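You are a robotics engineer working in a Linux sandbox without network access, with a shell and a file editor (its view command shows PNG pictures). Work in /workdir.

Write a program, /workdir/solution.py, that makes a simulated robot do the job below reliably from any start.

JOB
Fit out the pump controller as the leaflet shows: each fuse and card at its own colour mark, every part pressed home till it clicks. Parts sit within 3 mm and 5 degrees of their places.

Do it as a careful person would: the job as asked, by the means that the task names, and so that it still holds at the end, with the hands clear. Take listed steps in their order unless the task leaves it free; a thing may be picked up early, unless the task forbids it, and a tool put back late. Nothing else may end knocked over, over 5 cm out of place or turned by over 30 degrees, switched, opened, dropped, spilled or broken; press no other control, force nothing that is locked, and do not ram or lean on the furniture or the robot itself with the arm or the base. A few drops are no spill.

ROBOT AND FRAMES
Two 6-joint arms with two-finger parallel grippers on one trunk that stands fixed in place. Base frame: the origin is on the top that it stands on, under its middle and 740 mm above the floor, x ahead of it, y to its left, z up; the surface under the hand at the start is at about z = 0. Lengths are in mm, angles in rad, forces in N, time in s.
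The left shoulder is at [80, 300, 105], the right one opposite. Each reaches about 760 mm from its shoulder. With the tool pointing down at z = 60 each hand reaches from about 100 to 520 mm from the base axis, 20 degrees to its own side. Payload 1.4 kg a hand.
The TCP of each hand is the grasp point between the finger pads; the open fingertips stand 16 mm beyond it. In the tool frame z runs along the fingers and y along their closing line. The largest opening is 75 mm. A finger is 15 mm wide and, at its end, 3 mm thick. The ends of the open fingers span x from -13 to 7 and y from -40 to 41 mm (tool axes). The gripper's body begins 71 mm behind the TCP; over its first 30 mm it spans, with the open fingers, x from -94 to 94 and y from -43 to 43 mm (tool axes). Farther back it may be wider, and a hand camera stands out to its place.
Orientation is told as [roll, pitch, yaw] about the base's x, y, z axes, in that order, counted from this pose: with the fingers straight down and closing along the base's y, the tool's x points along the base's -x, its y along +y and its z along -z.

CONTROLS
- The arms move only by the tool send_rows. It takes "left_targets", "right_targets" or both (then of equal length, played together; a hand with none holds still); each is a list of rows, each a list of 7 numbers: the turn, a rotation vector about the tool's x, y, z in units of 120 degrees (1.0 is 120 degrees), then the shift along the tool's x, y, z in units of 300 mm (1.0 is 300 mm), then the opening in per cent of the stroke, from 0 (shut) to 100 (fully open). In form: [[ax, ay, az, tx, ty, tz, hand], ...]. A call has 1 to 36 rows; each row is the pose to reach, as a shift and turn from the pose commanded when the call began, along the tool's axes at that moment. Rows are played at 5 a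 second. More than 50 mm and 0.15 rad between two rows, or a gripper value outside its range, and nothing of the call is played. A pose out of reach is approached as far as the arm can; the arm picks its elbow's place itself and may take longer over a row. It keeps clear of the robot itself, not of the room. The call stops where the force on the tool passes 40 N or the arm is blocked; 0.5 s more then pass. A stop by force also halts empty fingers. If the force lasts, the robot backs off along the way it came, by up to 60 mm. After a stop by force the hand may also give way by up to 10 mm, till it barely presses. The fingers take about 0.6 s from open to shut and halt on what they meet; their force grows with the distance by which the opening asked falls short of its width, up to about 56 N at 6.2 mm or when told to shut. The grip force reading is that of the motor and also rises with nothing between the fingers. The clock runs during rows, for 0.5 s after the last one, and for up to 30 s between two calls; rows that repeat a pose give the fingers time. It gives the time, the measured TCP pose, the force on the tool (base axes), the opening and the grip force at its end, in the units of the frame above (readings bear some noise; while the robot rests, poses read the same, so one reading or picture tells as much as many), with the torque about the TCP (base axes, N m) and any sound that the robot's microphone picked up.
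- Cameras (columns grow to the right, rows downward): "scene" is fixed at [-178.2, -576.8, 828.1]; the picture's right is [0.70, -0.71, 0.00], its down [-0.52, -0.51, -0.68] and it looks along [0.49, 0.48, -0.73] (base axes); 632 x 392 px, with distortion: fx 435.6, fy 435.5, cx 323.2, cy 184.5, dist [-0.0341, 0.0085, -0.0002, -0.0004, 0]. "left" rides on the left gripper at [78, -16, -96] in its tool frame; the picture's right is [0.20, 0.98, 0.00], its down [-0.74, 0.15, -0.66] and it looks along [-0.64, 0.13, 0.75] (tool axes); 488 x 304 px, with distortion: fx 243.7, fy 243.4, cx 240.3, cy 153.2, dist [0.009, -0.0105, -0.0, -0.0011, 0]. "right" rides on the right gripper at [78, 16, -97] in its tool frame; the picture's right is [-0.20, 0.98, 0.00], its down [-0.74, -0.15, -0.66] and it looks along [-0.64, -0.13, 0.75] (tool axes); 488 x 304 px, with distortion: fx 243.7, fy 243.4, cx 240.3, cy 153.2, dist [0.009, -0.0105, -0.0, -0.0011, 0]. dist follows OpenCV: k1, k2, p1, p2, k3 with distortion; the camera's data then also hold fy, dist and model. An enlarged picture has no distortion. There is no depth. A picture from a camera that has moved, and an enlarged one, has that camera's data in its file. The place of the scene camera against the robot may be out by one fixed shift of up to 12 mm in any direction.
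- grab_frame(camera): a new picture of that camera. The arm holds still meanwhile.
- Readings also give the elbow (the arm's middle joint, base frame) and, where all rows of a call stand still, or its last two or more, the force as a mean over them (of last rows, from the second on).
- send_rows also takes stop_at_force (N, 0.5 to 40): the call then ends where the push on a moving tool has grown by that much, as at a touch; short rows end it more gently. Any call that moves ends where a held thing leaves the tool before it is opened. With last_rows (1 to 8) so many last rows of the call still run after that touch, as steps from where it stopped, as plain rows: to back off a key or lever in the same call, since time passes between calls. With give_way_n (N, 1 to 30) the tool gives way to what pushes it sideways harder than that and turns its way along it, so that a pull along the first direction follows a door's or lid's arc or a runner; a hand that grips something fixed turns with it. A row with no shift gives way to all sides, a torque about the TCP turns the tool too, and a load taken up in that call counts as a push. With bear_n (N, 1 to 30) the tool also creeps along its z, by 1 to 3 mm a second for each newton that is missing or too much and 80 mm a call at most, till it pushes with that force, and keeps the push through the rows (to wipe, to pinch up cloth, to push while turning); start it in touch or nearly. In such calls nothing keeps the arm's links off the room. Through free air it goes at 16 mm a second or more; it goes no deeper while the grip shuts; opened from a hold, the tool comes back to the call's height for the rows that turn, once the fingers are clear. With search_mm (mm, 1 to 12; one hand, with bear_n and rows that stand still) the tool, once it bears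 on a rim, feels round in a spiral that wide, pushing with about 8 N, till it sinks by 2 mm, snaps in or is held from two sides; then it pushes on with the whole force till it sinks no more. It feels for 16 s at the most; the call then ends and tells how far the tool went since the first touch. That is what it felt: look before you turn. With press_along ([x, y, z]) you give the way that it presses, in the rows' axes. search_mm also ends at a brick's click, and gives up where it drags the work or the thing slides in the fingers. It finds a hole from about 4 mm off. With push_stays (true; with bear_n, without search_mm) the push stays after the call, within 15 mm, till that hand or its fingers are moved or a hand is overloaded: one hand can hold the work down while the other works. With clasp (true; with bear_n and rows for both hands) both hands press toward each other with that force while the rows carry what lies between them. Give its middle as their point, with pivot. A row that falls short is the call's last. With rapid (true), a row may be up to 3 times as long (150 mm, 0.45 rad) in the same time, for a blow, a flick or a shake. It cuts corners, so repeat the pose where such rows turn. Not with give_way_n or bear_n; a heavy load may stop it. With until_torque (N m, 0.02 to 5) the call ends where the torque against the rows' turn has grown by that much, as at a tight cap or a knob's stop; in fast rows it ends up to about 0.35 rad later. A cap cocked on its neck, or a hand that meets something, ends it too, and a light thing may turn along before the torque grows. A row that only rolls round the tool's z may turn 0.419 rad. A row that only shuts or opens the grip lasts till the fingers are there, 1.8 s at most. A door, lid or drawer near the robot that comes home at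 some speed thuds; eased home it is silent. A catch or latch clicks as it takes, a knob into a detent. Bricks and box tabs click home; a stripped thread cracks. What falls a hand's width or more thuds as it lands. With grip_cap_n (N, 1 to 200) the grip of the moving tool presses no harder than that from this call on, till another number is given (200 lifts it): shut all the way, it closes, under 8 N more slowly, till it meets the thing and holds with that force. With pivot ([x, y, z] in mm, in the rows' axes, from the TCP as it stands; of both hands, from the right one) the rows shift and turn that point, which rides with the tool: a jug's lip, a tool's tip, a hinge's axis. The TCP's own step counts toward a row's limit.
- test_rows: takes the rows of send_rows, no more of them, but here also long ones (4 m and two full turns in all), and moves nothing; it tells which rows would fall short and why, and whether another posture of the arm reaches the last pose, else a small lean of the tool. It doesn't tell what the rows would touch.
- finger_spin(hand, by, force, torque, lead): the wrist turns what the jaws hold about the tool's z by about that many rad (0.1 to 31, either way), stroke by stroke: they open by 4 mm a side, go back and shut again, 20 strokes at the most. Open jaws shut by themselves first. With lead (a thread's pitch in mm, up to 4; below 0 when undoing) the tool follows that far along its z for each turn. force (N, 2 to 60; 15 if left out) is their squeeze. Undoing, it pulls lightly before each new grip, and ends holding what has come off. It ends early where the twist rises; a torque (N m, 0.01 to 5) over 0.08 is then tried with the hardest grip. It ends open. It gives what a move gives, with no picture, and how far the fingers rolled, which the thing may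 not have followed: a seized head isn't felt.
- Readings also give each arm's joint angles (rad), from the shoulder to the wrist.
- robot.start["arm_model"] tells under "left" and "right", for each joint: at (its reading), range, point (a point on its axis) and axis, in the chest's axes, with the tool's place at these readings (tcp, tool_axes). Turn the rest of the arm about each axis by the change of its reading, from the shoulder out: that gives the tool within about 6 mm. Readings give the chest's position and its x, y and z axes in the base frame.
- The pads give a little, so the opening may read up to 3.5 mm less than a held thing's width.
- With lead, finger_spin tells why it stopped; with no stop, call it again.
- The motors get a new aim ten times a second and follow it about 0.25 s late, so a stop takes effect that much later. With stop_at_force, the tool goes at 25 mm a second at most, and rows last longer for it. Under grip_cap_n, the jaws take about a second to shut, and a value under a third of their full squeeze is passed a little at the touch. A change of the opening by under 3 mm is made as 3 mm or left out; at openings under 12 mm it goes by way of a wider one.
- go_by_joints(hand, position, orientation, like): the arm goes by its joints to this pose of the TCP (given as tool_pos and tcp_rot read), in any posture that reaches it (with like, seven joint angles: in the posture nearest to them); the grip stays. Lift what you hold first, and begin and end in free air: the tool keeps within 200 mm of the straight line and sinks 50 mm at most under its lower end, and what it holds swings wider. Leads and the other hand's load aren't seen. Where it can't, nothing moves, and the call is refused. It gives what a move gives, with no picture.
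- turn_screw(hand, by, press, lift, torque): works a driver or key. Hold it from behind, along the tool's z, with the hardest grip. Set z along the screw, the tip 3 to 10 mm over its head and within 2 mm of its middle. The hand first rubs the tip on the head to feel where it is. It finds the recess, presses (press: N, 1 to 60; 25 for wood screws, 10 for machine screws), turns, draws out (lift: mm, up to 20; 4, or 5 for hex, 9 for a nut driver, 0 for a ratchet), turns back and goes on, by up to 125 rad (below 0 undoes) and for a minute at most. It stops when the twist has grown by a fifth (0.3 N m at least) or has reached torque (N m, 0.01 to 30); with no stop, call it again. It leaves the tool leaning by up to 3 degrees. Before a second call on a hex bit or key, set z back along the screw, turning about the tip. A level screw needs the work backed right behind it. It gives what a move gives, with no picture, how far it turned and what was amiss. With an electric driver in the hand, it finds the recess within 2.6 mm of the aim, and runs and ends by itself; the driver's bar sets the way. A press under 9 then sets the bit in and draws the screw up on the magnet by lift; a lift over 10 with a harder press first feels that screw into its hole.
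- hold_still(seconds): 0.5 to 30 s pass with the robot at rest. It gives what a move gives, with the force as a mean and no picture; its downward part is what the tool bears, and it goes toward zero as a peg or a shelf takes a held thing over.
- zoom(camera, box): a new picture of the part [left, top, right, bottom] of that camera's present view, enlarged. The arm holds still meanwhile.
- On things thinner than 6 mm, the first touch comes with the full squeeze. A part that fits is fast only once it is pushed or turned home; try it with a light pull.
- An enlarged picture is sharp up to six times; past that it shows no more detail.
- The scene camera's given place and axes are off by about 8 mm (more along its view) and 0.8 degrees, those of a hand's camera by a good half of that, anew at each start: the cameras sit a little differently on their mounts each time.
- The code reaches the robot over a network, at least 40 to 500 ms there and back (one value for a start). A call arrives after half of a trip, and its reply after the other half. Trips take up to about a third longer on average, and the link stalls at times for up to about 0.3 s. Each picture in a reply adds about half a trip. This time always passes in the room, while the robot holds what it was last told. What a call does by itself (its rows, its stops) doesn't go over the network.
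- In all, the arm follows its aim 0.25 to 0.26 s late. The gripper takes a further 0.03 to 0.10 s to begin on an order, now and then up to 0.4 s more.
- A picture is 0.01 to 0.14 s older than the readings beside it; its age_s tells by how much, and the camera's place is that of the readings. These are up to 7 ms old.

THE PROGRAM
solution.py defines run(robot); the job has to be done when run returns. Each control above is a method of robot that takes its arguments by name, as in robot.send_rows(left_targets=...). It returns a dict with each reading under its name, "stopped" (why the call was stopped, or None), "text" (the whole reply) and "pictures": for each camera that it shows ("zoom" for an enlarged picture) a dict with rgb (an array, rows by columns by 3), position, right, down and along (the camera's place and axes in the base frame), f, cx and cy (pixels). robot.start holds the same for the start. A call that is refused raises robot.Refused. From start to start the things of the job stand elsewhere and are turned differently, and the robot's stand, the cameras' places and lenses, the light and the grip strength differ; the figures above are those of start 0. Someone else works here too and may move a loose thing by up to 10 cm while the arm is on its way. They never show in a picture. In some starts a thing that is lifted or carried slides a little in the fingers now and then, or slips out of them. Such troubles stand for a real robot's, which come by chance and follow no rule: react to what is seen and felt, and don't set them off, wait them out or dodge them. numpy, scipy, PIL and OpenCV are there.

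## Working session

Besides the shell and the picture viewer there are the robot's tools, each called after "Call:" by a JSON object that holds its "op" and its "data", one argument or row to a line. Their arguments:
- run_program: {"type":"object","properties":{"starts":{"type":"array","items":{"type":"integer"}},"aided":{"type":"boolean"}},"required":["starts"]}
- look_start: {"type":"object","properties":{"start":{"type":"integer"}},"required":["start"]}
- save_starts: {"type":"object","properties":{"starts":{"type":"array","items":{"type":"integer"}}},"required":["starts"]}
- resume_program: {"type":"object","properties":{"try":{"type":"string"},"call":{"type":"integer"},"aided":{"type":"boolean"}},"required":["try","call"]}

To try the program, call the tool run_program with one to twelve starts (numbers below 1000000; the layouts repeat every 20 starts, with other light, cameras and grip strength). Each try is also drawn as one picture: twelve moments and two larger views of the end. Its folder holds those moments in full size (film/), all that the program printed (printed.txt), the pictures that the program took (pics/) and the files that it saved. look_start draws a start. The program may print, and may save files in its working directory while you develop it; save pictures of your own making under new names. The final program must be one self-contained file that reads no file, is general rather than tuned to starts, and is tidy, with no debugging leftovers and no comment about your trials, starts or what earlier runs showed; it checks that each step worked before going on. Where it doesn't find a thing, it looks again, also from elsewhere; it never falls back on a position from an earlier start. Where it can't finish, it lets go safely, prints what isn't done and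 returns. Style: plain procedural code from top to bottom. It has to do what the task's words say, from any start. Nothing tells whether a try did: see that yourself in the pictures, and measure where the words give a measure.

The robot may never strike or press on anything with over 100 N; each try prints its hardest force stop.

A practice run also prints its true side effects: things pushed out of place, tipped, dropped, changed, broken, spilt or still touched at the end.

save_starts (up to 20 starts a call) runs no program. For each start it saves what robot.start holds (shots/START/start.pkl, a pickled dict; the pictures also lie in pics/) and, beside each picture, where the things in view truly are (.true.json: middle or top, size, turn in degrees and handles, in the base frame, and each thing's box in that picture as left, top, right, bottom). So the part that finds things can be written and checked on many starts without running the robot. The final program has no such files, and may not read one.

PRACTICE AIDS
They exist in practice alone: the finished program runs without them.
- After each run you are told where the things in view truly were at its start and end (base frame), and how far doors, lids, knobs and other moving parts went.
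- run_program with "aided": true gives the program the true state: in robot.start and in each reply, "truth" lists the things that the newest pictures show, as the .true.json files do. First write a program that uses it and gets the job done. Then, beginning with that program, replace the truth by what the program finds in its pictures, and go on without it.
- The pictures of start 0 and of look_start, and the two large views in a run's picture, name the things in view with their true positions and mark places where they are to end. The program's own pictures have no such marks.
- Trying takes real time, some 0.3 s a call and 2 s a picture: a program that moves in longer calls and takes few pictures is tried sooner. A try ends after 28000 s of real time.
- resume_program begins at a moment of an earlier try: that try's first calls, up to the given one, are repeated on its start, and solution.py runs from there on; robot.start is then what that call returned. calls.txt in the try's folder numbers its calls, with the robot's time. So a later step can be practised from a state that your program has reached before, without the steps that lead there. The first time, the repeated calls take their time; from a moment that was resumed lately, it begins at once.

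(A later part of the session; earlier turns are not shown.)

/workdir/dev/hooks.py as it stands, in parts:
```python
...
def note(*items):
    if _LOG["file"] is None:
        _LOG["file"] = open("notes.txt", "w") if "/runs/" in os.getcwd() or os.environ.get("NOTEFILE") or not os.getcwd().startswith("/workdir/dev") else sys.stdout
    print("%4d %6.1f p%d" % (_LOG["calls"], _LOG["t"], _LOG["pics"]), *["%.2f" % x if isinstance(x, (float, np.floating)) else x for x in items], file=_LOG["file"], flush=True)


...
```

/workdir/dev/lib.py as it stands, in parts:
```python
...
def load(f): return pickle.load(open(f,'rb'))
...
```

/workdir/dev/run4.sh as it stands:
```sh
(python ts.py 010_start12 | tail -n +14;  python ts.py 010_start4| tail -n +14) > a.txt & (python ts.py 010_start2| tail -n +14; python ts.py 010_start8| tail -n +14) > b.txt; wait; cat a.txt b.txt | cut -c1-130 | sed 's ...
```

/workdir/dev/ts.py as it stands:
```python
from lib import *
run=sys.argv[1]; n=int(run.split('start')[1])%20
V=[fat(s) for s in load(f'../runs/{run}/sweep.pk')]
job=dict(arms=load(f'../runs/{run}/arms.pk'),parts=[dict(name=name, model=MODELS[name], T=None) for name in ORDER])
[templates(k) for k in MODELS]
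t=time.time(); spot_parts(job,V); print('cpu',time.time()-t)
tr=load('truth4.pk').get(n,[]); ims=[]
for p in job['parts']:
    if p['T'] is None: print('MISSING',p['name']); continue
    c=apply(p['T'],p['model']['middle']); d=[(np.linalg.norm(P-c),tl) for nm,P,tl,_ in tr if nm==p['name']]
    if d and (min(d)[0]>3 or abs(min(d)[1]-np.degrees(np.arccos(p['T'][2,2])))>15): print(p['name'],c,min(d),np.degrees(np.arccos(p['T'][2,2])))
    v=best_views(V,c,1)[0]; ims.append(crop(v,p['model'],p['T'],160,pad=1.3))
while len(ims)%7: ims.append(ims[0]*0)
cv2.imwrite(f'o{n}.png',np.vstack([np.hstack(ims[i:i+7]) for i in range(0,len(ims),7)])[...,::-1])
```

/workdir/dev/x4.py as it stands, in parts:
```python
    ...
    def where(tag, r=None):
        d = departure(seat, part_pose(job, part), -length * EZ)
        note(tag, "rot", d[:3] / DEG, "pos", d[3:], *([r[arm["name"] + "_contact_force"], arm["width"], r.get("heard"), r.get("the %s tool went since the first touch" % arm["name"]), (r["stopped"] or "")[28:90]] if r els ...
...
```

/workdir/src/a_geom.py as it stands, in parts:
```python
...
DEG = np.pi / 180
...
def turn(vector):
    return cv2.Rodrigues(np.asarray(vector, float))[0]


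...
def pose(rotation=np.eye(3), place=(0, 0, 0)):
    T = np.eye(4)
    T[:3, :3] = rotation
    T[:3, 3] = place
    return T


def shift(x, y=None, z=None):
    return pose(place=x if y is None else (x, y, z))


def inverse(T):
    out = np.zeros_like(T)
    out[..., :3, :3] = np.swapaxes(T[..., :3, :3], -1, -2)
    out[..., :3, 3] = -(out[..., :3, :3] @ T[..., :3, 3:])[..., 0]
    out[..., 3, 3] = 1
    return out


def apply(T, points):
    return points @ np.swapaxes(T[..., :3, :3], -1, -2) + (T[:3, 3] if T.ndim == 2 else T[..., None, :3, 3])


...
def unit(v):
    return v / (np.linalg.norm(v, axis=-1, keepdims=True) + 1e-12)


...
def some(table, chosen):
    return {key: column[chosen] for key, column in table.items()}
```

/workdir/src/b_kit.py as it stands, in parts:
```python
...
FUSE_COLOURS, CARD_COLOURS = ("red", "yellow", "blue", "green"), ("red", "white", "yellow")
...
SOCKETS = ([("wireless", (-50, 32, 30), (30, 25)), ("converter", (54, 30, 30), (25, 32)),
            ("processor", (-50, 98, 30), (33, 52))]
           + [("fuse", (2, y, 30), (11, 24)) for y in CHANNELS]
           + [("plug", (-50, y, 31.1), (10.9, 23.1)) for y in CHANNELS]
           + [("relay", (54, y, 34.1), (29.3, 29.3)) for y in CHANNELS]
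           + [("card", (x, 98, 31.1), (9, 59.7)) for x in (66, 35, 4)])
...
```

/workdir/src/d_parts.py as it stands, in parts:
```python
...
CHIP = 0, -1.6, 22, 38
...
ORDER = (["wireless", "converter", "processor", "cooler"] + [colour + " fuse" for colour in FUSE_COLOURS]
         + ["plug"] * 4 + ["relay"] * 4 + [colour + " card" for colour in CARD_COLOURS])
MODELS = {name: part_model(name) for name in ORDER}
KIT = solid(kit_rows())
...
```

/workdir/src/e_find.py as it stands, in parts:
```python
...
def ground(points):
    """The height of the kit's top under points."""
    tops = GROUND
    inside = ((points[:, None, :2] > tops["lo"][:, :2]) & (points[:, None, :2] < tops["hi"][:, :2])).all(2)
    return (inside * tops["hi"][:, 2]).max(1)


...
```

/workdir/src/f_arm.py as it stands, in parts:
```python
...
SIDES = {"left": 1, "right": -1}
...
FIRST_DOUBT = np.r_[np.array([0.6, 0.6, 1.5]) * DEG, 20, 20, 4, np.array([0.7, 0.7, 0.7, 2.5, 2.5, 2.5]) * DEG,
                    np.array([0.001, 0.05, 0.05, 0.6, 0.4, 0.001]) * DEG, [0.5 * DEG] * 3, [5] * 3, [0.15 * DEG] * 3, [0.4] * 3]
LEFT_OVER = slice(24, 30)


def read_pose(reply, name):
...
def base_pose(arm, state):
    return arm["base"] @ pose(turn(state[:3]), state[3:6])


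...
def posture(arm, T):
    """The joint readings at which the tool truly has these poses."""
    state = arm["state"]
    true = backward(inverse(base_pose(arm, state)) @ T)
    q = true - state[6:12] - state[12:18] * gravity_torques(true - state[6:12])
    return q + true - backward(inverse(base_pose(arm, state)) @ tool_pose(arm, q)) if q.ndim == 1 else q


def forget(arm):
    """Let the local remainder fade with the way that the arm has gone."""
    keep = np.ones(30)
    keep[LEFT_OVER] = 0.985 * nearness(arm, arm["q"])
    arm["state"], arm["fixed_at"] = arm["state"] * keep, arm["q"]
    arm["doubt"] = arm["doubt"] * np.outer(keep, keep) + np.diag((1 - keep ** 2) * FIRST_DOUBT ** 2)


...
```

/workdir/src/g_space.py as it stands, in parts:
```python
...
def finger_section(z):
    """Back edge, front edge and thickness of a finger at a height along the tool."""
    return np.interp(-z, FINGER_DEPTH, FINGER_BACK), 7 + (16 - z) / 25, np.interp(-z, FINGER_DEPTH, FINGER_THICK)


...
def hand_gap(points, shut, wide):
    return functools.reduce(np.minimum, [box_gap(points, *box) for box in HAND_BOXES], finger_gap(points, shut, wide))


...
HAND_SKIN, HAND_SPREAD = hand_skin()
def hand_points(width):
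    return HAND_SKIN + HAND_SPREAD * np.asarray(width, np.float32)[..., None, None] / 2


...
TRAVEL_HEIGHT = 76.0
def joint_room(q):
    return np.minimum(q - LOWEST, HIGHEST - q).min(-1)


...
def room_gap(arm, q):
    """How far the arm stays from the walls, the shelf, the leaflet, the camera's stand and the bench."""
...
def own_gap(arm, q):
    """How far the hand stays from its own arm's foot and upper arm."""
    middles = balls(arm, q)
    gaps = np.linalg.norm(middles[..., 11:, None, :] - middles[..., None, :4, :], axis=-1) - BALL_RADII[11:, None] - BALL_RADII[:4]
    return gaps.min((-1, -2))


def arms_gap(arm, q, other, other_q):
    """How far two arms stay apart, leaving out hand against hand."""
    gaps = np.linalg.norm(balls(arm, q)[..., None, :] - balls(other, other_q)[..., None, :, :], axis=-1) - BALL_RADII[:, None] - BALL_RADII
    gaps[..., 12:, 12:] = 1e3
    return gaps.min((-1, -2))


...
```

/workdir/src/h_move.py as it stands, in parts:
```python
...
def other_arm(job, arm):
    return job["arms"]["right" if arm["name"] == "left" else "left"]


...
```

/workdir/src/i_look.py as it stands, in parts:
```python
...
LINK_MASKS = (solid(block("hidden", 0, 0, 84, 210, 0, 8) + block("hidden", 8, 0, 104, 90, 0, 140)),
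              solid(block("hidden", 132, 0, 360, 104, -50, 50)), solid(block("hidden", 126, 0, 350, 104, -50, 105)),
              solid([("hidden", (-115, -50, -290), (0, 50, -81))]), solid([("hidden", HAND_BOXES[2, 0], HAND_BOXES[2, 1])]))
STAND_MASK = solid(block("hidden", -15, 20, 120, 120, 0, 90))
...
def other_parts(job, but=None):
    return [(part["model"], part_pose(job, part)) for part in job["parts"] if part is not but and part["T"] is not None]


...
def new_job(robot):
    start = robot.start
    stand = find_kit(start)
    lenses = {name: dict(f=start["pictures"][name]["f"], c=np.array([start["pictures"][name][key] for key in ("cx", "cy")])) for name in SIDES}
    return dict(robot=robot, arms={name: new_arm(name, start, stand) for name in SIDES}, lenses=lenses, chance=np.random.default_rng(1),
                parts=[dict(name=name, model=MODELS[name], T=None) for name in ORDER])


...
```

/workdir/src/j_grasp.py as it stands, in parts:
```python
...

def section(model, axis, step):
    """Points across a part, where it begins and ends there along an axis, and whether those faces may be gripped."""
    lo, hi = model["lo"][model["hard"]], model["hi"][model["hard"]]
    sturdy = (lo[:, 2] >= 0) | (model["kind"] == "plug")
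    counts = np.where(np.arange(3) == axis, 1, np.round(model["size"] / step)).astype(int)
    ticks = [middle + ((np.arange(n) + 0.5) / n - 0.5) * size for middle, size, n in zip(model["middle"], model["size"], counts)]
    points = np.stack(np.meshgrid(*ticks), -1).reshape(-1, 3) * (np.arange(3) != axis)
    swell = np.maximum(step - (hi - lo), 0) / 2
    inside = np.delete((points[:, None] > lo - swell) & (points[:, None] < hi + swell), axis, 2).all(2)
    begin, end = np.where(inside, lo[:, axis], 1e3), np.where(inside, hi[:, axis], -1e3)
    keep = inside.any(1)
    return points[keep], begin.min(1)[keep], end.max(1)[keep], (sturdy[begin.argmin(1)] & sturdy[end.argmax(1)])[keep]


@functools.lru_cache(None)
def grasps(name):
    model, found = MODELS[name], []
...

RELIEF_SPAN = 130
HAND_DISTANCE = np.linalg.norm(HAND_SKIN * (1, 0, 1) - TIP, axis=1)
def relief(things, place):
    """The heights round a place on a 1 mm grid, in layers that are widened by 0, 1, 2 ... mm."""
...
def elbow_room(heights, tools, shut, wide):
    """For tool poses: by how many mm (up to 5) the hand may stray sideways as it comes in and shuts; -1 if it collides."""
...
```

```bash
cd /workdir/dev; cat > t.py <<'E'
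from lib import *
arms=load('../runs/013_start7/arms.pk'); L,R=arms['left'],arms['right']
for k in MODELS:
    t=time.time(); g=grasps(k); print(k,len(g['T']),np.unique(g['width'].round(1)),'%.2f'%(time.time()-t),end='; ')
stand=L['base']@inverse(L['foot']); rng=np.random.default_rng(0); print()
for P in ((200,0,110),(260,0,110),(200,0,180),(320,0,130)):
    S=[]
    for a in (L,R):
        T=np.tile(np.eye(4),(20000,1,1)); T[:,:3,:3]=Rotation.random(20000,random_state=1).as_matrix(); T[:,:3,3]=apply(stand,np.array(P,float))
        q=posture(a,T); ok=(joint_room(q)>.1)&(joint_room(posture(a,T@shift(0,0,-45)))>.05)
        ok[ok]=(room_gap(a,q[ok])>10)&(own_gap(a,q[ok])>20)&((T[ok][:,2,:3]@hand_points(30).T).min(-1)+T[ok][:,2,3]>60)
        S.append(T[ok][:700,:3,:3]); print(P,a['name'],ok.mean(),end=' ')
    M=np.einsum('aji,bjk->abik',S[0],S[1]).reshape(-1,3,3)
    th=np.degrees(np.arccos(np.clip(M[:,2,2],-1,1))); aA=np.degrees(np.arctan2(-M[:,1,2],-M[:,0,2])); aB=np.degrees(np.arctan2(-M[:,2,1],-M[:,2,0]))
    print(np.histogram(th,np.arange(0,181,15))[0])
    if P==(200,0,110) or P==(260,0,110):
      for lo,hi in ((55,75),(80,100),(120,140)):
        s=(th>lo)&(th<hi); print(lo,hi); print(np.histogram2d((aA[s]+22.5)%360,(aB[s]+22.5)%360,[np.arange(0,361,45)]*2)[0].astype(int))
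E
python t.py
```

```text
wireless 6249 [ 1.7  6.9 14.8 19.8 25.  34. ] 0.36; converter 9986 [12.5 24.8 31.8] 0.47; processor 4774 [ 1.7  4.2  8.9 22.  34.  38.  55.8 56. ] 0.28; cooler 10646 [14.8 21.9 38. ] 0.43; red fuse 8446 [ 4.3  5.  18.2 19. ] 0.22; yellow fuse 8446 [ 4.3  5.  18.2 19. ] 0.23; blue fuse 8446 [ 4.3  5.  18.2 19. ] 0.23; green fuse 8446 [ 4.3  5.  18.2 19. ] 0.22; plug 13445 [ 6.4 13.9 15.  18.8 20.3 22.9] 0.41; relay 9043 [25.3 25.5 25.9] 0.57; red card 6926 [ 1.6  8.9 10.9 35.8 63.6 64. ] 0.32; white card 6926 [ 1.6  8.9 10.9 35.8 63.6 64. ] 0.32; yellow card 6926 [ 1.6  8.9 10.9 35.8 63.6 64. ] 0.32; 
(200, 0, 110) left 0.0783 (200, 0, 110) right 0.0864 [  9771  30311  59026  89781 104652  92470  62750  30938   8978   1269     54      0]
55 75
[[ 228  110  648 1280 1206 1411 1099  793]
 [ 778  669  681  880  817  330  150  310]
 [1029 2081 1930 2198 2280 1653  332  133]
 [1343 2850 3761 3760 4227 3580 1681  378]
 [1220 2898 4210 4480 5153 4435 2373  889]
 [1238 2609 4033 4551 4842 4498 2632 1039]
 [ 778 2551 3795 4416 4892 4758 2723  946]
 [ 134 1049 2479 3014 3290 3658 2495  906]]
80 100
[[  52   86  403  722  770  972  571  249]
 [ 423  394  451  480  433  177   53  140]
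 [ 718 1619 1723 1855 1631 1063  187  102]
 [1027 2227 2990 3181 3198 2333 1034  227]
 [ 804 2170 3310 3617 3644 3225 1584  488]
 [ 719 2088 3544 3840 3856 3648 1979  610]
 [ 655 2101 3473 3941 3985 3892 2159  591]
 [  96  803 2106 2439 2547 2745 1844  577]]
120 140
[[  0   2   2   0  24  42   8   0]
 [  0   1  21  34  11   5   1   0]
 [ 57 146 342 316 179  99  29   2]
 [ 48 208 496 325 124 107  66   5]
 [  6 107 309 258  53 142  94  13]
 [  9  85 385 471 254 305 228  45]
 [ 32 252 676 612 412 545 371  58]
 [  3 136 288 163 199 376 169   6]]
(260, 0, 110) left 0.0788 (260, 0, 110) right 0.0882 [13709 38844 63902 88744 98431 85368 58563 30385 10111  1773   167     3]
55 75
[[  68  265 1054 1343 1395 1906 1355  533]
 [ 460  270  452  634  534  421  337  361]
 [1239 1792 1519 1801 1808  996   97  291]
 [1777 3075 3411 3387 3656 2797  955  386]
 [1554 3205 3889 4016 4485 3730 1727  719]
 [1561 2980 3897 4021 4211 3953 1998  813]
 [1299 3283 3757 4038 4540 4409 2037  597]
 [ 410 2010 3067 3221 3620 4016 2216  506]]
80 100
[[  22  299  783  683  922 1242  605  119]
 [ 121  101  196  258  199  263  104   41]
 [ 769 1236 1259 1419 1294  692   82  140]
 [1288 2536 2824 2837 2842 1833  581  256]
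 [ 986 2635 3172 2981 3161 2726 1022  251]
 [ 707 2341 3187 3040 3102 3056 1278  298]
 [1029 2769 3627 3504 3673 3537 1416  316]
 [ 441 1802 2816 2479 2851 2885 1441  217]]
120 140
[[  0  21  32   3  30  54   4   0]
 [  0   8   8  24  27  21   5   0]
 [ 41 156 275 282 179 115  22   0]
 [120 391 571 366 137 152  74  32]
 [ 17 203 416 221  55 138 106  11]
 [ 15 195 465 363 219 281 142  17]
 [ 96 501 796 664 445 532 223  19]
 [ 48 420 462 186 212 418  91   8]]
(200, 0, 180) left 0.09145 (200, 0, 180) right 0.09135 [  543  5791 18978 41009 67704 88442 94713 80003 54525 27607  9310  1375]
(320, 0, 130) left 0.09075 (320, 0, 130) right 0.0958 [12939 36173 56416 75823 87315 83130 65771 43021 21211  7080  1066    55]
```

```bash
cd /workdir; python - <<'E'
import re,glob,numpy as np
np.set_printoptions(precision=2,suppress=True)
for f in sorted(glob.glob('runs/010*/notes.txt')):
    R=[];bad=0;started=False
    for l in open(f):
        if 'ymat' in l: started=True
        if started and ' fix ' in l:
            v=re.findall(r'\[(.*?)\]',l); w=l.split()
            if 'True' in l: R.append([float(x) for x in (v[0]+' '+v[1]).split()]+[float(w[7])])
            else: bad+=1
    R=np.array(R); print(f,len(R),bad,'rms',np.sqrt((R**2).mean(0))[:6],'max',np.abs(R).max(0)[:6],'few',(R[:,6]<100).sum())
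E
```

```text
runs/010_start12/notes.txt 28 2 rms [0.22 0.18 0.1  0.72 0.51 0.5 ] max [0.93 0.4  0.23 1.7  1.17 1.12] few 1
runs/010_start2/notes.txt 23 5 rms [0.16 0.17 0.11 0.71 0.58 0.66] max [0.43 0.42 0.3  1.37 1.91 1.31] few 1
runs/010_start4/notes.txt 22 5 rms [0.19 0.17 0.16 0.75 0.75 0.74] max [0.59 0.31 0.36 1.92 1.48 1.9 ] few 0
runs/010_start8/notes.txt 27 0 rms [0.15 0.17 0.12 0.75 0.68 0.69] max [0.42 0.4  0.36 1.73 1.45 1.42] few 1
```

```bash
cd /workdir; python - <<'E'
p='src/j_grasp.py'; s=open(p).read()
old=s[s.index('@functools.lru_cache(None)\ndef grasps'):s.index('RELIEF_SPAN = 130')]
new='''def pad_contacts(model, cut, step, axes, places):
    """For a tool that is turned one way, at several places: the width that it shuts to, where it touches and how firmly."""
    points, begin, end, sturdy = cut
    flat = (points @ axes)[:, ::2]
    dx, dz = flat[:, 0] - places[:, :1], flat[:, 1] - places[:, 2:]
    back, front, _ = finger_section(dz)
    inside = np.minimum(np.minimum((dx - back) * 0.75, front - dx), 16 - dz)
    low = np.where(inside > -1.0, begin, 1e3).min(1)
    high = np.where(inside > -1.0, end, -1e3).max(1)
    touch = (inside > 0.6) & (dz > -3) & sturdy & (begin < low[:, None] + 0.45) & (end > high[:, None] - 0.45)
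    share = touch / np.maximum(touch.sum(1, keepdims=True), 1)
    contact = share @ points + np.abs(axes[:, 1]) * ((low + high) / 2)[:, None]
    scatter = np.einsum("nk,ki,kj->nij", share, flat, flat, optimize=True) - (share @ flat)[:, None] * (share @ flat)[..., None]
    narrow = np.sqrt(12 * np.maximum(np.linalg.eigvalsh(scatter)[:, 0], 0) + step ** 2)
    lever = np.linalg.norm(contact - model["middle"], axis=1) / np.linalg.norm(model["size"])
    firm = (np.minimum(touch.sum(1) * step ** 2 / 70, 1) * np.minimum(narrow / 4.5, 1)) ** 0.5 * (1 - 0.4 * lever)
    return dict(width=high - low, contact=contact, firm=firm)


@functools.lru_cache(None)
def grasps(kind):
    model, found = next(model for model in MODELS.values() if model["kind"] == kind), []
    for axis in range(3):
        cut = section(model, axis)
        for sign, angle in itertools.product((-1, 1), range(0, 360, 15)):
            closing = np.eye(3)[axis] * sign
            ahead = turn(closing * angle * DEG) @ np.eye(3)[axis - 1]
            axes = np.array([np.cross(closing, ahead), closing, ahead]).T
            x, _, z = (cut[0] @ axes).T
            sideways = np.linspace(x.min() - 1, x.max() + 1, 9) - 1
            depths = z.min() - 16 + np.arange(2.8, min(np.ptp(z) + 5, 25), 0.6 if np.ptp(z) < 8 else 1.4)
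            places = np.array(list(itertools.product(sideways, [0], depths)))
            table = pad_contacts(model, cut, axes, places)
            table["T"] = np.array([pose(axes, place) for place in places @ axes.T + table["contact"] * np.abs(closing)])
            found.append(some(table, table["firm"] > 0.25))
    return {key: np.concatenate([table[key] for table in found]).astype(np.float32) for key in found[0]}


def held_grasp(arm):
    """The grasp that an arm has on its part, as a table of one."""
    model, T = arm["part"]["model"], inverse(arm["in_hand"])
    axis = np.abs(T[:3, 1]).argmax()
    closing = np.eye(3)[axis] * np.sign(T[axis, 1])
    axes = turn(np.cross(T[:3, 1], closing)) @ T[:3, :3]
    table = pad_contacts(model, section(model, axis), axes, T[None, :3, 3] @ axes)
    return dict(table, T=T[None], width=np.array([arm["width"] + 0.8]))


'''
new=new.replace("def pad_contacts(model, cut, step, axes, places):","def pad_contacts(model, cut, axes, places):").replace("points, begin, end, sturdy = cut","points, begin, end, sturdy, step = cut")
s=s.replace(old,new)
s=s.replace('''def section(model, axis, step):
    """Points across a part, where it begins and ends there along an axis, and whether those faces may be gripped."""
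''','''def section(model, axis):
    """Points across a part, where it begins and ends there along an axis, whether those faces may be gripped, and their spacing."""
    step = max(0.8, model["size"].max() / 45)
''').replace("sturdy[end.argmax(1)])[keep]\n","sturdy[end.argmax(1)])[keep], step\n")
open(p,'w').write(s)
p='src/f_arm.py'; s=open(p).read()
s=s.replace("[0.15 * DEG] * 3, [0.4] * 3]","[0.18 * DEG] * 3, [0.6] * 3]")
s=s.replace('''LEFT_OVER = slice(24, 30)
''','''LEFT_OVER = slice(24, 30)
CREEP = np.r_[0, 0, 0.01 * DEG, 0.06, 0.06, np.zeros(25)]
''').replace("np.diag((1 - keep ** 2) * FIRST_DOUBT ** 2)","np.diag((1 - keep ** 2) * FIRST_DOUBT ** 2 + CREEP ** 2)").replace('"""Let the local remainder fade with the way that the arm has gone."""','"""Let the local remainder fade with the way that the arm has gone; the kit may have crept, too."""')
open(p,'w').write(s)
p='src/d_parts.py'; s=open(p).read()
s+='''

def seats(name):
    """Where a part may be fitted; the cooler goes on the processor."""
    kind = MODELS[name]["kind"]
    if kind == "cooler":
        return [seats("processor")[0] @ shift(0, CHIP[1], 10.9)]
    places = [shift(top) for each, top, _ in SOCKETS if each == kind]
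    marks = {"fuse": FUSE_COLOURS, "card": CARD_COLOURS}.get(kind)
    return [places[marks.index(name.split()[0])]] if marks else places
'''
open(p,'w').write(s)
E
cat > src/l_plan.py <<'E'
# ---------------------------------------------------------------- planning
# A plan is a chain of grasps by alternate arms: the first takes the part up, the last presses it home.

STAND_OFF, OPEN_BY, LET_GO_BY = 30.0, 9.0, 5.0
ROOM_COST = np.array([2.5, 1.1, 0.5, 0.2, 0.05, 0, np.inf])


def holder_of(job, part):
    return next((arm for arm in job["arms"].values() if arm["part"] is part), None)


def surroundings(job, part, place):
    fixed = [(LINK_MASKS[0], base_pose(arm, arm["state"])) for arm in job["arms"].values()]
    return relief([(KIT, np.eye(4)), (STAND_MASK, job["stand"])] + fixed + other_parts(job, part), place)


def reach_costs(arm, tools, before):
    """How awkward it is for an arm to come to tool poses from others; infinite where it cannot."""
    q = posture(arm, tools)
    room, cost = joint_room(q), np.full(len(q), np.inf)
    room[room > 0.04] = np.minimum(room[room > 0.04], joint_room(posture(arm, before[room > 0.04])) + 0.03)
    ok = room > 0.04
    free, own = room_gap(arm, q[ok]) - 8, own_gap(arm, q[ok]) - 8
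    cost[ok] = np.where((free > 0) & (own > 0), 0.04 / room[ok] + np.exp(-np.abs(free) / 8) + 4 * np.exp(-np.abs(own) / 14), np.inf)
    return cost


def grudge(part, arm, table, task):
    """The cost of grasps like those that have failed at a task before."""
    return sum(1.5 * (name == arm["name"] and failed_at == task) * (np.einsum("nij,ij->n", table["T"][:, :3, :3], T[:3, :3]) > 2.75)
               for failed_at, name, T in part["failures"])


def with_room(heights, table, tools, costs, open_by):
    """Add to the arms' costs what the lack of room round the hand is worth."""
    ok = np.isfinite(np.min(list(costs.values()), 0))
    room = np.full(len(ok), -1)
    room[ok] = elbow_room(heights, tools[ok], table["width"][ok], table["width"][ok] + open_by)
    return {name: cost + ROOM_COST[room] for name, cost in costs.items()}, room


def pick_stages(job, part, table):
    """For each arm: the grasps with which it can take up a lying part, with their costs."""
    table = some(table, table["T"][:, :3, 2] @ part["T"][2, :3] < -0.62)
    tools = part["T"] @ table["T"]
    own = (np.arccos(np.clip(-tools[:, 2, 2], -1, 1)) / (40 * DEG)) ** 2 + 2.5 * (1 - table["firm"])
    costs = {name: own + reach_costs(arm, tools, tools @ shift(0, 0, -STAND_OFF)) + grudge(part, arm, table, "pick")
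             for name, arm in job["arms"].items()}
    costs, room = with_room(surroundings(job, part, apply(part["T"], part["model"]["middle"])), table, tools, costs, 6)
    return {name: some(dict(table, cost=cost, room=room), np.isfinite(cost)) for name, cost in costs.items()}


def seat_stages(job, part, seat, heights, table):
    """For each arm: the grasps with which it can press a part home, with their costs and the seats that go with them."""
    table = some(table, table["T"][:, 2, 2] < -0.75)
    aside = np.linalg.norm(np.cross(table["contact"] * (1, 1, 0), table["T"][:, :3, 1]), axis=1)
    own = (np.arccos(np.clip(-table["T"][:, 2, 2], -1, 1)) / (24 * DEG)) ** 2 + 3.5 * (1 - table["firm"]) + (aside / 5) ** 2
    own[table["firm"] < 0.25] = np.inf
    found, twins = [], seat @ np.array(part["model"]["twins"])
    for twin in twins:
        tools = twin @ table["T"]
        costs = {name: own + reach_costs(arm, tools, shift(0, 0, 25) @ tools) + grudge(part, arm, table, "seat")
                 for name, arm in job["arms"].items()}
        found.append(with_room(heights, table, tools, costs, LET_GO_BY)[0])
    costs = {name: np.array([each[name] for each in found]) for name in SIDES}
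    return {name: some(dict(table, cost=cost.min(0), seat=twins[cost.argmin(0)]), np.isfinite(cost.min(0))) for name, cost in costs.items()}


def meeting_costs(first, second, middle, barred):
    """For each pair of grasps: how awkward it is for two hands to hold a part with them at once."""
    relative = np.float32(inverse(second["T"])[None] @ first["T"][:, None])
    ok = (relative[..., 2, 2] < 0.6) & (relative[..., 2, 2] > -0.9)
    for R in barred:
        ok &= np.einsum("abij,ij->ab", relative[..., :3, :3], R) < 2.85
    i, j = np.nonzero(ok)
    clear = np.full(len(i), 9.0)
    for near, far in ((0, 8), (8, 16), (16, 35), (35, 999)):
        chosen = (HAND_DISTANCE >= near) & (HAND_DISTANCE < far)
        for swapped in (False, True):
            widths = (first["width"][i, None], second["width"][j, None])[::-1 if swapped else 1]
            sweep = (widths[0] + OPEN_BY * (HAND_SKIN[chosen, 1] != 0))[..., None].astype(np.float32)
            points = apply(inverse(relative[i, j]) if swapped else relative[i, j], HAND_SKIN[chosen] + HAND_SPREAD[chosen] * sweep / 2)
            gaps = (hand_gap if far > 35 else finger_gap)(points, widths[1], widths[1] + OPEN_BY)
            clear = np.minimum(clear, (gaps - 0.06 * HAND_DISTANCE[chosen]).min(1))
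            i, j, clear = i[clear > 0.8], j[clear > 0.8], clear[clear > 0.8]
    eyes = second["T"][j, :3] @ (78, 0, -96 - STAND_OFF, 1)
    sight = apply(inverse(first["T"][i]), middle + unit(eyes - middle)[:, None] * np.array([[12], [25], [50], [85]]))
    hidden = hand_gap(sight, first["width"][i, None], first["width"][i, None]).min(1) < 2
    costs = np.full(ok.shape, np.inf)
    costs[i, j] = 1 + 3 * np.exp((0.8 - clear) / 1.3) + 0.8 * hidden + np.minimum(relative[i, j, 2, 2], 0) ** 2
    return costs


def meeting_place(job, holds, middle):
    """A pose of the part in the air at which two arms can hold it with their grasps, or None."""
    chance, best = job["chance"], None
    for count in (9000, 400):
        P = np.tile(np.eye(4), (count, 1, 1))
        if best is None:
            P[:, :3, :3] = Rotation.from_quat(chance.normal(size=(count, 4))).as_matrix()
            P[:, :3, 3] = apply(job["stand"], chance.uniform((160, -110, 95), (300, 110, 220), (count, 3)))
        else:
            P[1:, :3, :3] = Rotation.from_rotvec(chance.normal(0, 0.15, (count - 1, 3))).as_matrix()
            P[1:, :3, 3] = chance.normal(0, 18, (count - 1, 3))
            P = best @ P
        cost = P[:, 2, 3] / 90 + np.maximum(P[:, 0, 3] + 130, 0) / 80 + np.maximum(-170 - P[:, 0, 3], 0) / 20
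        for arm, grasp in holds:
            tools = P @ shift(-middle) @ grasp["T"]
            cost = cost + 2 * reach_costs(arm, tools, tools @ shift(0, 0, -STAND_OFF - 25))
            low = (tools[:, 2, :3] @ hand_points(grasp["width"] + OPEN_BY).T).min(1) + tools[:, 2, 3]
            keep = np.isfinite(cost) & (np.minimum(low, P[:, 2, 3] - 15) > TRAVEL_HEIGHT + 4)
            P, cost = P[keep], cost[keep]
        apart = arms_gap(*(item for arm, grasp in holds for item in (arm, posture(arm, P @ shift(-middle) @ grasp["T"]))))
        if not (apart > 12).any():
            return None
        best = P[np.where(apart > 12, cost + np.exp(-np.abs(apart - 12) / 10), np.inf).argmin()]
    return best @ shift(-middle)


def cheapest_chain(stages, picks, middle, barred):
    """The cheapest way through some of the grasps of each stage."""
    total, links = stages[0][1]["cost"][picks[0]], []
    for k in range(1, len(stages)):
        live = np.flatnonzero(np.isfinite(total))
        if len(live) == 0:
            return np.inf, None
        costs = meeting_costs(some(stages[k - 1][1], picks[k - 1][live]), some(stages[k][1], picks[k]), middle, barred[stages[k][0]])
        costs += total[live, None]
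        links.append(live[costs.argmin(0)])
        total = costs.min(0) + stages[k][1]["cost"][picks[k]]
    chain = [total.argmin()]
    for link in links[::-1]:
        chain.insert(0, link[chain[0]])
    return total.min(), [pick[i] for pick, i in zip(picks, chain)]


def find_chain(job, stages, middle, limit):
    """A cheap chain through the stages whose handovers the arms can reach, as its cost and steps; None if over the limit."""
    def drawn(table, count):
        return np.argsort(table["cost"] - 0.8 * job["chance"].gumbel(size=len(table["cost"])))[:count]

    barred = {name: [] for name in SIDES}
    for _ in range(5):
        picks = [drawn(table, 70 if k in (0, len(stages) - 1) else 700 // len(stages)) for k, (_, table) in enumerate(stages)]
        cost, chain = cheapest_chain(stages, picks, middle, barred)
        if not np.isfinite(cost):
            continue
        for k in list(range(len(stages)))[::-1] * 2:
            picks = [np.r_[i, drawn(table, 1200 if n == k else 2)] for n, (i, (_, table)) in enumerate(zip(chain, stages))]
            cost, chain = cheapest_chain(stages, picks, middle, barred)
        if cost > limit:
            return None
        steps = [dict(some(table, i), arm=job["arms"][name]) for (name, table), i in zip(stages, chain)]
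        for giver, taker in zip(steps, steps[1:]):
            taker["meeting"] = meeting_place(job, [(giver["arm"], giver), (taker["arm"], taker)], middle)
            if taker["meeting"] is None:
                barred[taker["arm"]["name"]].append((inverse(taker["T"]) @ giver["T"])[:3, :3])
                break
        else:
            return cost, steps
    return None


def make_plan(job, part, seat):
    """The cheapest chain of grasps from where a part lies or is held to its seat, or None."""
    model, holder = part["model"], holder_of(job, part)
    table, heights = grasps(model["kind"]), surroundings(job, part, seat[:3, 3])
    ends = seat_stages(job, part, seat, heights, table)
    between = dict(table, cost=2.5 * (1 - table["firm"]))
    starts = {holder["name"]: dict(held_grasp(holder), cost=np.zeros(1))} if holder else pick_stages(job, part, table)
    best = np.inf, None
    for name, start in starts.items():
        direct = seat_stages(job, part, seat, heights, dict(start, first=start["cost"]))[name]
        if len(direct["cost"]) and (direct["cost"] + direct["first"]).min() < best[0]:
            i = (direct["cost"] + direct["first"]).argmin()
            best = direct["cost"][i] + direct["first"][i], [dict(some(direct, i), arm=job["arms"][name])]
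    for handovers, (name, start) in itertools.product((1, 2, 3), starts.items()):
        names = [name, other_arm(job, job["arms"][name])["name"]] * 2
        stages = list(zip(names, [start] + [between] * (handovers - 1) + [ends[names[handovers]]]))
        if all(len(table["cost"]) for _, table in stages) and sum(table["cost"].min() for _, table in stages) + 1.6 * handovers < best[0]:
            best = find_chain(job, stages, model["middle"], best[0]) or best
    note("plan", part["name"], best[0], *[(step["arm"]["name"], "xyz"[np.abs(step["T"][:3, 1]).argmax()], round(float(step["firm"]), 2), round(float(step["cost"]), 1)) for step in best[1] or []])
    return best[1]
E
sed -i 's/    return dict(robot=robot, arms=/    return dict(robot=robot, stand=stand, arms=/; s/parts=\[dict(name=name, model=MODELS\[name\], T=None) for name in ORDER\])/parts=[dict(name=name, model=MODELS[name], T=None, place=None, home=False, failures=[]) for name in ORDER])/' src/i_look.py
cd dev; cat >> ts.py <<'E'
pickle.dump([p['T'] for p in job['parts']],open(f'lay{n}.pk','wb'))
E
bash run4.sh | grep -E "MISS|cpu|np.float"
cat > tp.py <<'E'
from lib import *
n=int(sys.argv[1]); arms=load(f'../runs/010_start{n}/arms.pk')
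for a in arms.values(): a['opening']=0
job=dict(arms=arms,chance=np.random.default_rng(1),stand=arms['left']['base']@inverse(arms['left']['foot']),parts=[dict(name=name, model=MODELS[name], T=T,failures=[]) for name,T in zip(ORDER,load(f'lay{n}.pk'))])
cnt={}
for p in job['parts']:
    pts=apply(p['T'],p['model']['skin']); c=np.sort(pts[:,2]-ground(pts))[2]
    if abs(c)<3: p['T']=shift(0,0,-c)@p['T']
for p in job['parts']:
    k=cnt[p['name']]=cnt.get(p['name'],-1)+1; seat=seats(p['name'])[k]
    t=time.time(); plan=make_plan(job,p,seat); print('      %.1fs'%(time.time()-t),apply(p['T'],p['model']['middle']).round(),p['T'][2,:3],[float(s['width'].round(1)) for s in plan or []],[s['meeting'][:3,3].round() for s in (plan or [])[1:]])
    p['T']=seat
E
python tp.py 12 > a.txt & python tp.py 4 > b.txt; wait; cat a.txt b.txt | sed 's/   0    0.0 p0 plan//' | paste - - | cut -c1-230
```

```text
cpu 20.476428747177124
cpu 19.67173433303833
relay [  93.93 -264.75   27.25] (np.float64(8.563805374128842), 90) 178.00745729423187
cpu 19.59255337715149
MISSING converter
red fuse [ -27.1  -300.24   11.15] (np.float64(0.30198496996565255), 90) 73.41007610032035
plug [  45.19 -412.16   10.09] (np.float64(3.57889437499095), 90) 100.89159058040131
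cpu 19.916133880615234
 wireless 3.61 ('left', 'y', 0.43, 2.1)	      0.7s [-26. 382.  16.] [ 0.   -0.01  1.  ] [14.800000190734863] []
 converter 0.71 ('left', 'y', 0.96, 0.5)	      0.6s [162. 375.  18.] [-0.01  0.05  1.  ] [31.799999237060547] []
 processor 3.81 ('left', 'x', 0.76, 1.9)	      0.5s [ 36. 377.  17.] [0.03 0.11 0.99] [22.0] []
 cooler 2.47 ('left', 'y', 0.98, 0.9) ('right', 'x', 0.97, 0.5)	      0.9s [-128.  404.   11.] [-1.    0.01  0.03] [38.0, 21.899999618530273] [array([-146.,   54.,  129.])]
 red fuse 4.36 ('right', 'y', 0.29, 1.9) ('left', 'x', 0.9, 0.8)	      0.5s [  19. -286.   12.] [-0.98  0.17 -0.12] [18.200000762939453, 5.0] [array([-110.,  -41.,  134.])]
 yellow fuse 0.57 ('right', 'x', 0.93, 0.3)	      0.4s [  -5. -192.   20.] [ 0.   -0.01  1.  ] [5.0] []
 blue fuse 6.16 ('right', 'y', 0.45, 1.4) ('left', 'x', 0.86, 0.3) ('right', 'y', 0.64, 1.3)	      0.5s [ -71. -408.    3.] [1.   0.01 0.01] [19.0, 4.300000190734863, 19.0] [array([-134.,   30.,  109.]), array([-130.,    2.,  175.
 green fuse 4.90 ('right', 'y', 0.54, 1.2) ('left', 'x', 0.84, 2.2)	      0.4s [  17. -236.   11.] [-1.    0.05 -0.06] [18.200000762939453, 5.0] [array([-125.,   26.,  105.])]
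 plug 3.52 ('right', 'y', 0.91, 0.3) ('left', 'x', 0.89, 0.3) ('right', 'y', 0.92, 0.4)	      0.9s [  51. -413.    7.] [ 1.    0.   -0.01] [20.299999237060547, 6.400000095367432, 20.299999237060547] [array([-113.,   33.,  126.]), 
 plug 3.47 ('right', 'y', 0.9, 0.5) ('left', 'x', 0.79, 0.5) ('right', 'y', 0.92, 0.4)	      1.0s [-137. -111.    8.] [0.77 0.01 0.64] [20.299999237060547, 6.400000095367432, 20.299999237060547] [array([-152.,   -8.,  101.]), arra
 plug 4.10 ('right', 'y', 0.9, 1.6) ('left', 'x', 0.94, 0.7)	      0.4s [-143. -335.    8.] [ 1.    0.01 -0.06] [20.299999237060547, 13.899999618530273] [array([-141.,   38.,  139.])]
 plug 3.14 ('right', 'y', 0.62, 1.1) ('left', 'y', 0.9, 0.9)	      0.4s [   7. -443.    8.] [ 1.    0.01 -0.1 ] [18.799999237060547, 20.299999237060547] [array([-55., -36., 214.])]
 relay 2.10 ('right', 'y', 0.97, 0.2) ('left', 'x', 0.9, 0.8)	      0.9s [ 126. -194.   21.] [ 1.   -0.01 -0.02] [25.5, 25.299999237060547] [array([-141.,  -23.,  104.])]
 relay 3.37 ('right', 'x', 0.97, 0.2) ('left', 'y', 0.89, 2.2)	      0.4s [ 106. -263.   21.] [-0.01 -1.   -0.  ] [25.5, 25.299999237060547] [array([-62.,  62., 109.])]
 relay 4.01 ('right', 'x', 0.94, 0.5) ('left', 'x', 0.9, 2.0)	      0.4s [ 173. -263.   21.] [ 0.01 -1.   -0.02] [25.5, 25.299999237060547] [array([-149.,   71.,  142.])]
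 relay 0.54 ('right', 'x', 0.96, 0.3)	      0.4s [  64. -358.   29.] [ 0.01 -0.02  1.  ] [25.5] []
 red card 3.39 ('left', 'y', 0.62, 1.5) ('right', 'x', 0.91, 0.8)	      0.6s [-22. 201.  22.] [ 0.97 -0.07  0.22] [64.0, 10.899999618530273] [array([-122.,  -32.,   86.])]
 white card 2.19 ('left', 'y', 0.93, 0.4) ('right', 'x', 0.91, 0.8)	      0.3s [-33. 241.  15.] [ 0.89 -0.11  0.44] [64.0, 10.899999618530273] [array([-124.,   -3.,   85.])]
 yellow card 2.08 ('left', 'y', 0.93, 0.3) ('right', 'x', 0.91, 0.8)	      0.3s [130. 253.  12.] [0.99 0.   0.15] [64.0, 10.899999618530273] [array([-126.,   34.,   87.])]
 wireless 2.79 ('right', 'x', 0.7, 1.3)	      0.7s [-37. 304.  16.] [-0.02 -0.05  1.  ] [19.799999237060547] []
 converter 1.57 ('right', 'x', 0.89, 0.9)	      0.7s [ 39. 365.  18.] [-0.07  0.01  1.  ] [24.799999237060547] []
 processor 2.94 ('right', 'x', 0.71, 1.7)	      0.5s [137. 249.  18.] [0.03 0.02 1.  ] [22.0] []
 cooler 0.54 ('right', 'y', 0.97, 0.2)	      0.9s [-197.  334.   10.] [ 0.02 -0.    1.  ] [38.0] []
 red fuse 7.36 ('right', 'y', 0.36, 2.1) ('left', 'x', 0.96, 0.1) ('right', 'y', 0.56, 1.7)	      0.6s [ -21. -335.   11.] [-1.   -0.03 -0.09] [19.0, 5.0, 19.0] [array([-169.,  242.,  112.]), array([-106.,  248.,  161.])]
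 yellow fuse 6.54 ('right', 'y', 0.41, 1.8) ('left', 'x', 0.93, 0.2) ('right', 'y', 0.56, 1.7)	      0.5s [  11. -218.   10.] [ 0.98 -0.06  0.2 ] [19.0, 4.300000190734863, 19.0] [array([-157.,  315.,  123.]), array([-130.,  198., 
 blue fuse 9.45 ('right', 'y', 0.72, 2.0) ('left', 'x', 0.55, 1.1) ('right', 'y', 0.68, 1.2)	      0.5s [  22. -362.   11.] [-1.   -0.03 -0.03] [19.0, 4.300000190734863, 19.0] [array([-67., 351., 100.]), array([-140.,  225.,  165.
 green fuse inf	      0.3s [ -46. -253.   12.] [ 0.99  0.13 -0.06] [] []
 plug 4.74 ('right', 'y', 0.85, 1.2) ('left', 'x', 0.89, 0.3) ('right', 'x', 0.93, 0.4)	      0.7s [  19. -294.   15.] [ 1.   -0.   -0.02] [20.299999237060547, 6.400000095367432, 13.899999618530273] [array([-143.,  257.,  102.]), 
 plug 3.99 ('right', 'y', 0.88, 0.6) ('left', 'x', 0.87, 0.3) ('right', 'x', 0.94, 0.4)	      0.5s [  61. -406.    7.] [1.   0.02 0.02] [20.299999237060547, 6.400000095367432, 13.899999618530273] [array([-87., 181., 135.]), array(
 plug 4.48 ('right', 'y', 0.92, 0.8) ('left', 'x', 0.69, 0.8) ('right', 'x', 0.95, 0.3)	      0.5s [-121. -147.   15.] [ 1.    0.04 -0.04] [20.299999237060547, 6.400000095367432, 13.899999618530273] [array([-138.,  175.,   99.]), 
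 plug 3.67 ('right', 'y', 0.91, 0.4) ('left', 'x', 0.84, 0.4) ('right', 'x', 0.94, 0.4)	      0.5s [ -76. -442.    7.] [0.99 0.06 0.13] [20.299999237060547, 6.400000095367432, 13.899999618530273] [array([-163.,  229.,  100.]), arr
 relay 3.41 ('right', 'x', 0.88, 0.6) ('left', 'y', 0.97, 0.1) ('right', 'x', 0.91, 0.4)	      1.2s [ 157. -262.   21.] [ 0.   -1.   -0.02] [25.299999237060547, 25.5, 25.299999237060547] [array([-126.,  189.,  104.]), array([-132.
 relay 3.50 ('right', 'x', 0.87, 0.6) ('left', 'y', 0.97, 0.1) ('right', 'x', 0.91, 0.4)	      0.7s [ 173. -162.   21.] [-0.01 -1.    0.01] [25.299999237060547, 25.5, 25.299999237060547] [array([-149.,  289.,  104.]), array([-154.
 relay 0.56 ('right', 'x', 0.96, 0.3)	      0.3s [  65. -305.   30.] [-0.01 -0.05  1.  ] [25.5] []
 relay 3.20 ('right', 'x', 0.93, 0.4) ('left', 'x', 0.92, 0.2) ('right', 'x', 0.88, 0.6)	      0.7s [  94. -265.   27.] [-0.03 -0.   -1.  ] [25.5, 25.5, 25.299999237060547] [array([-74., 145., 154.]), array([-132.,  193.,  109.])]
 red card 0.64 ('right', 'y', 0.95, 0.3)	      0.7s [  1. 222.  32.] [0. 0. 1.] [64.0] []
 white card 3.05 ('left', 'z', 0.48, 1.6) ('right', 'y', 0.91, 0.5)	      0.4s [-267.  126.    7.] [-0.96 -0.02  0.28] [8.899999618530273, 64.0] [array([-151.,  233.,   99.])]
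 yellow card 2.19 ('left', 'y', 0.92, 0.4) ('right', 'x', 0.92, 0.5)	      0.4s [ 73. 258.  20.] [ 0.94  0.   -0.34] [64.0, 10.899999618530273] [array([-132.,  317.,   97.])]
```

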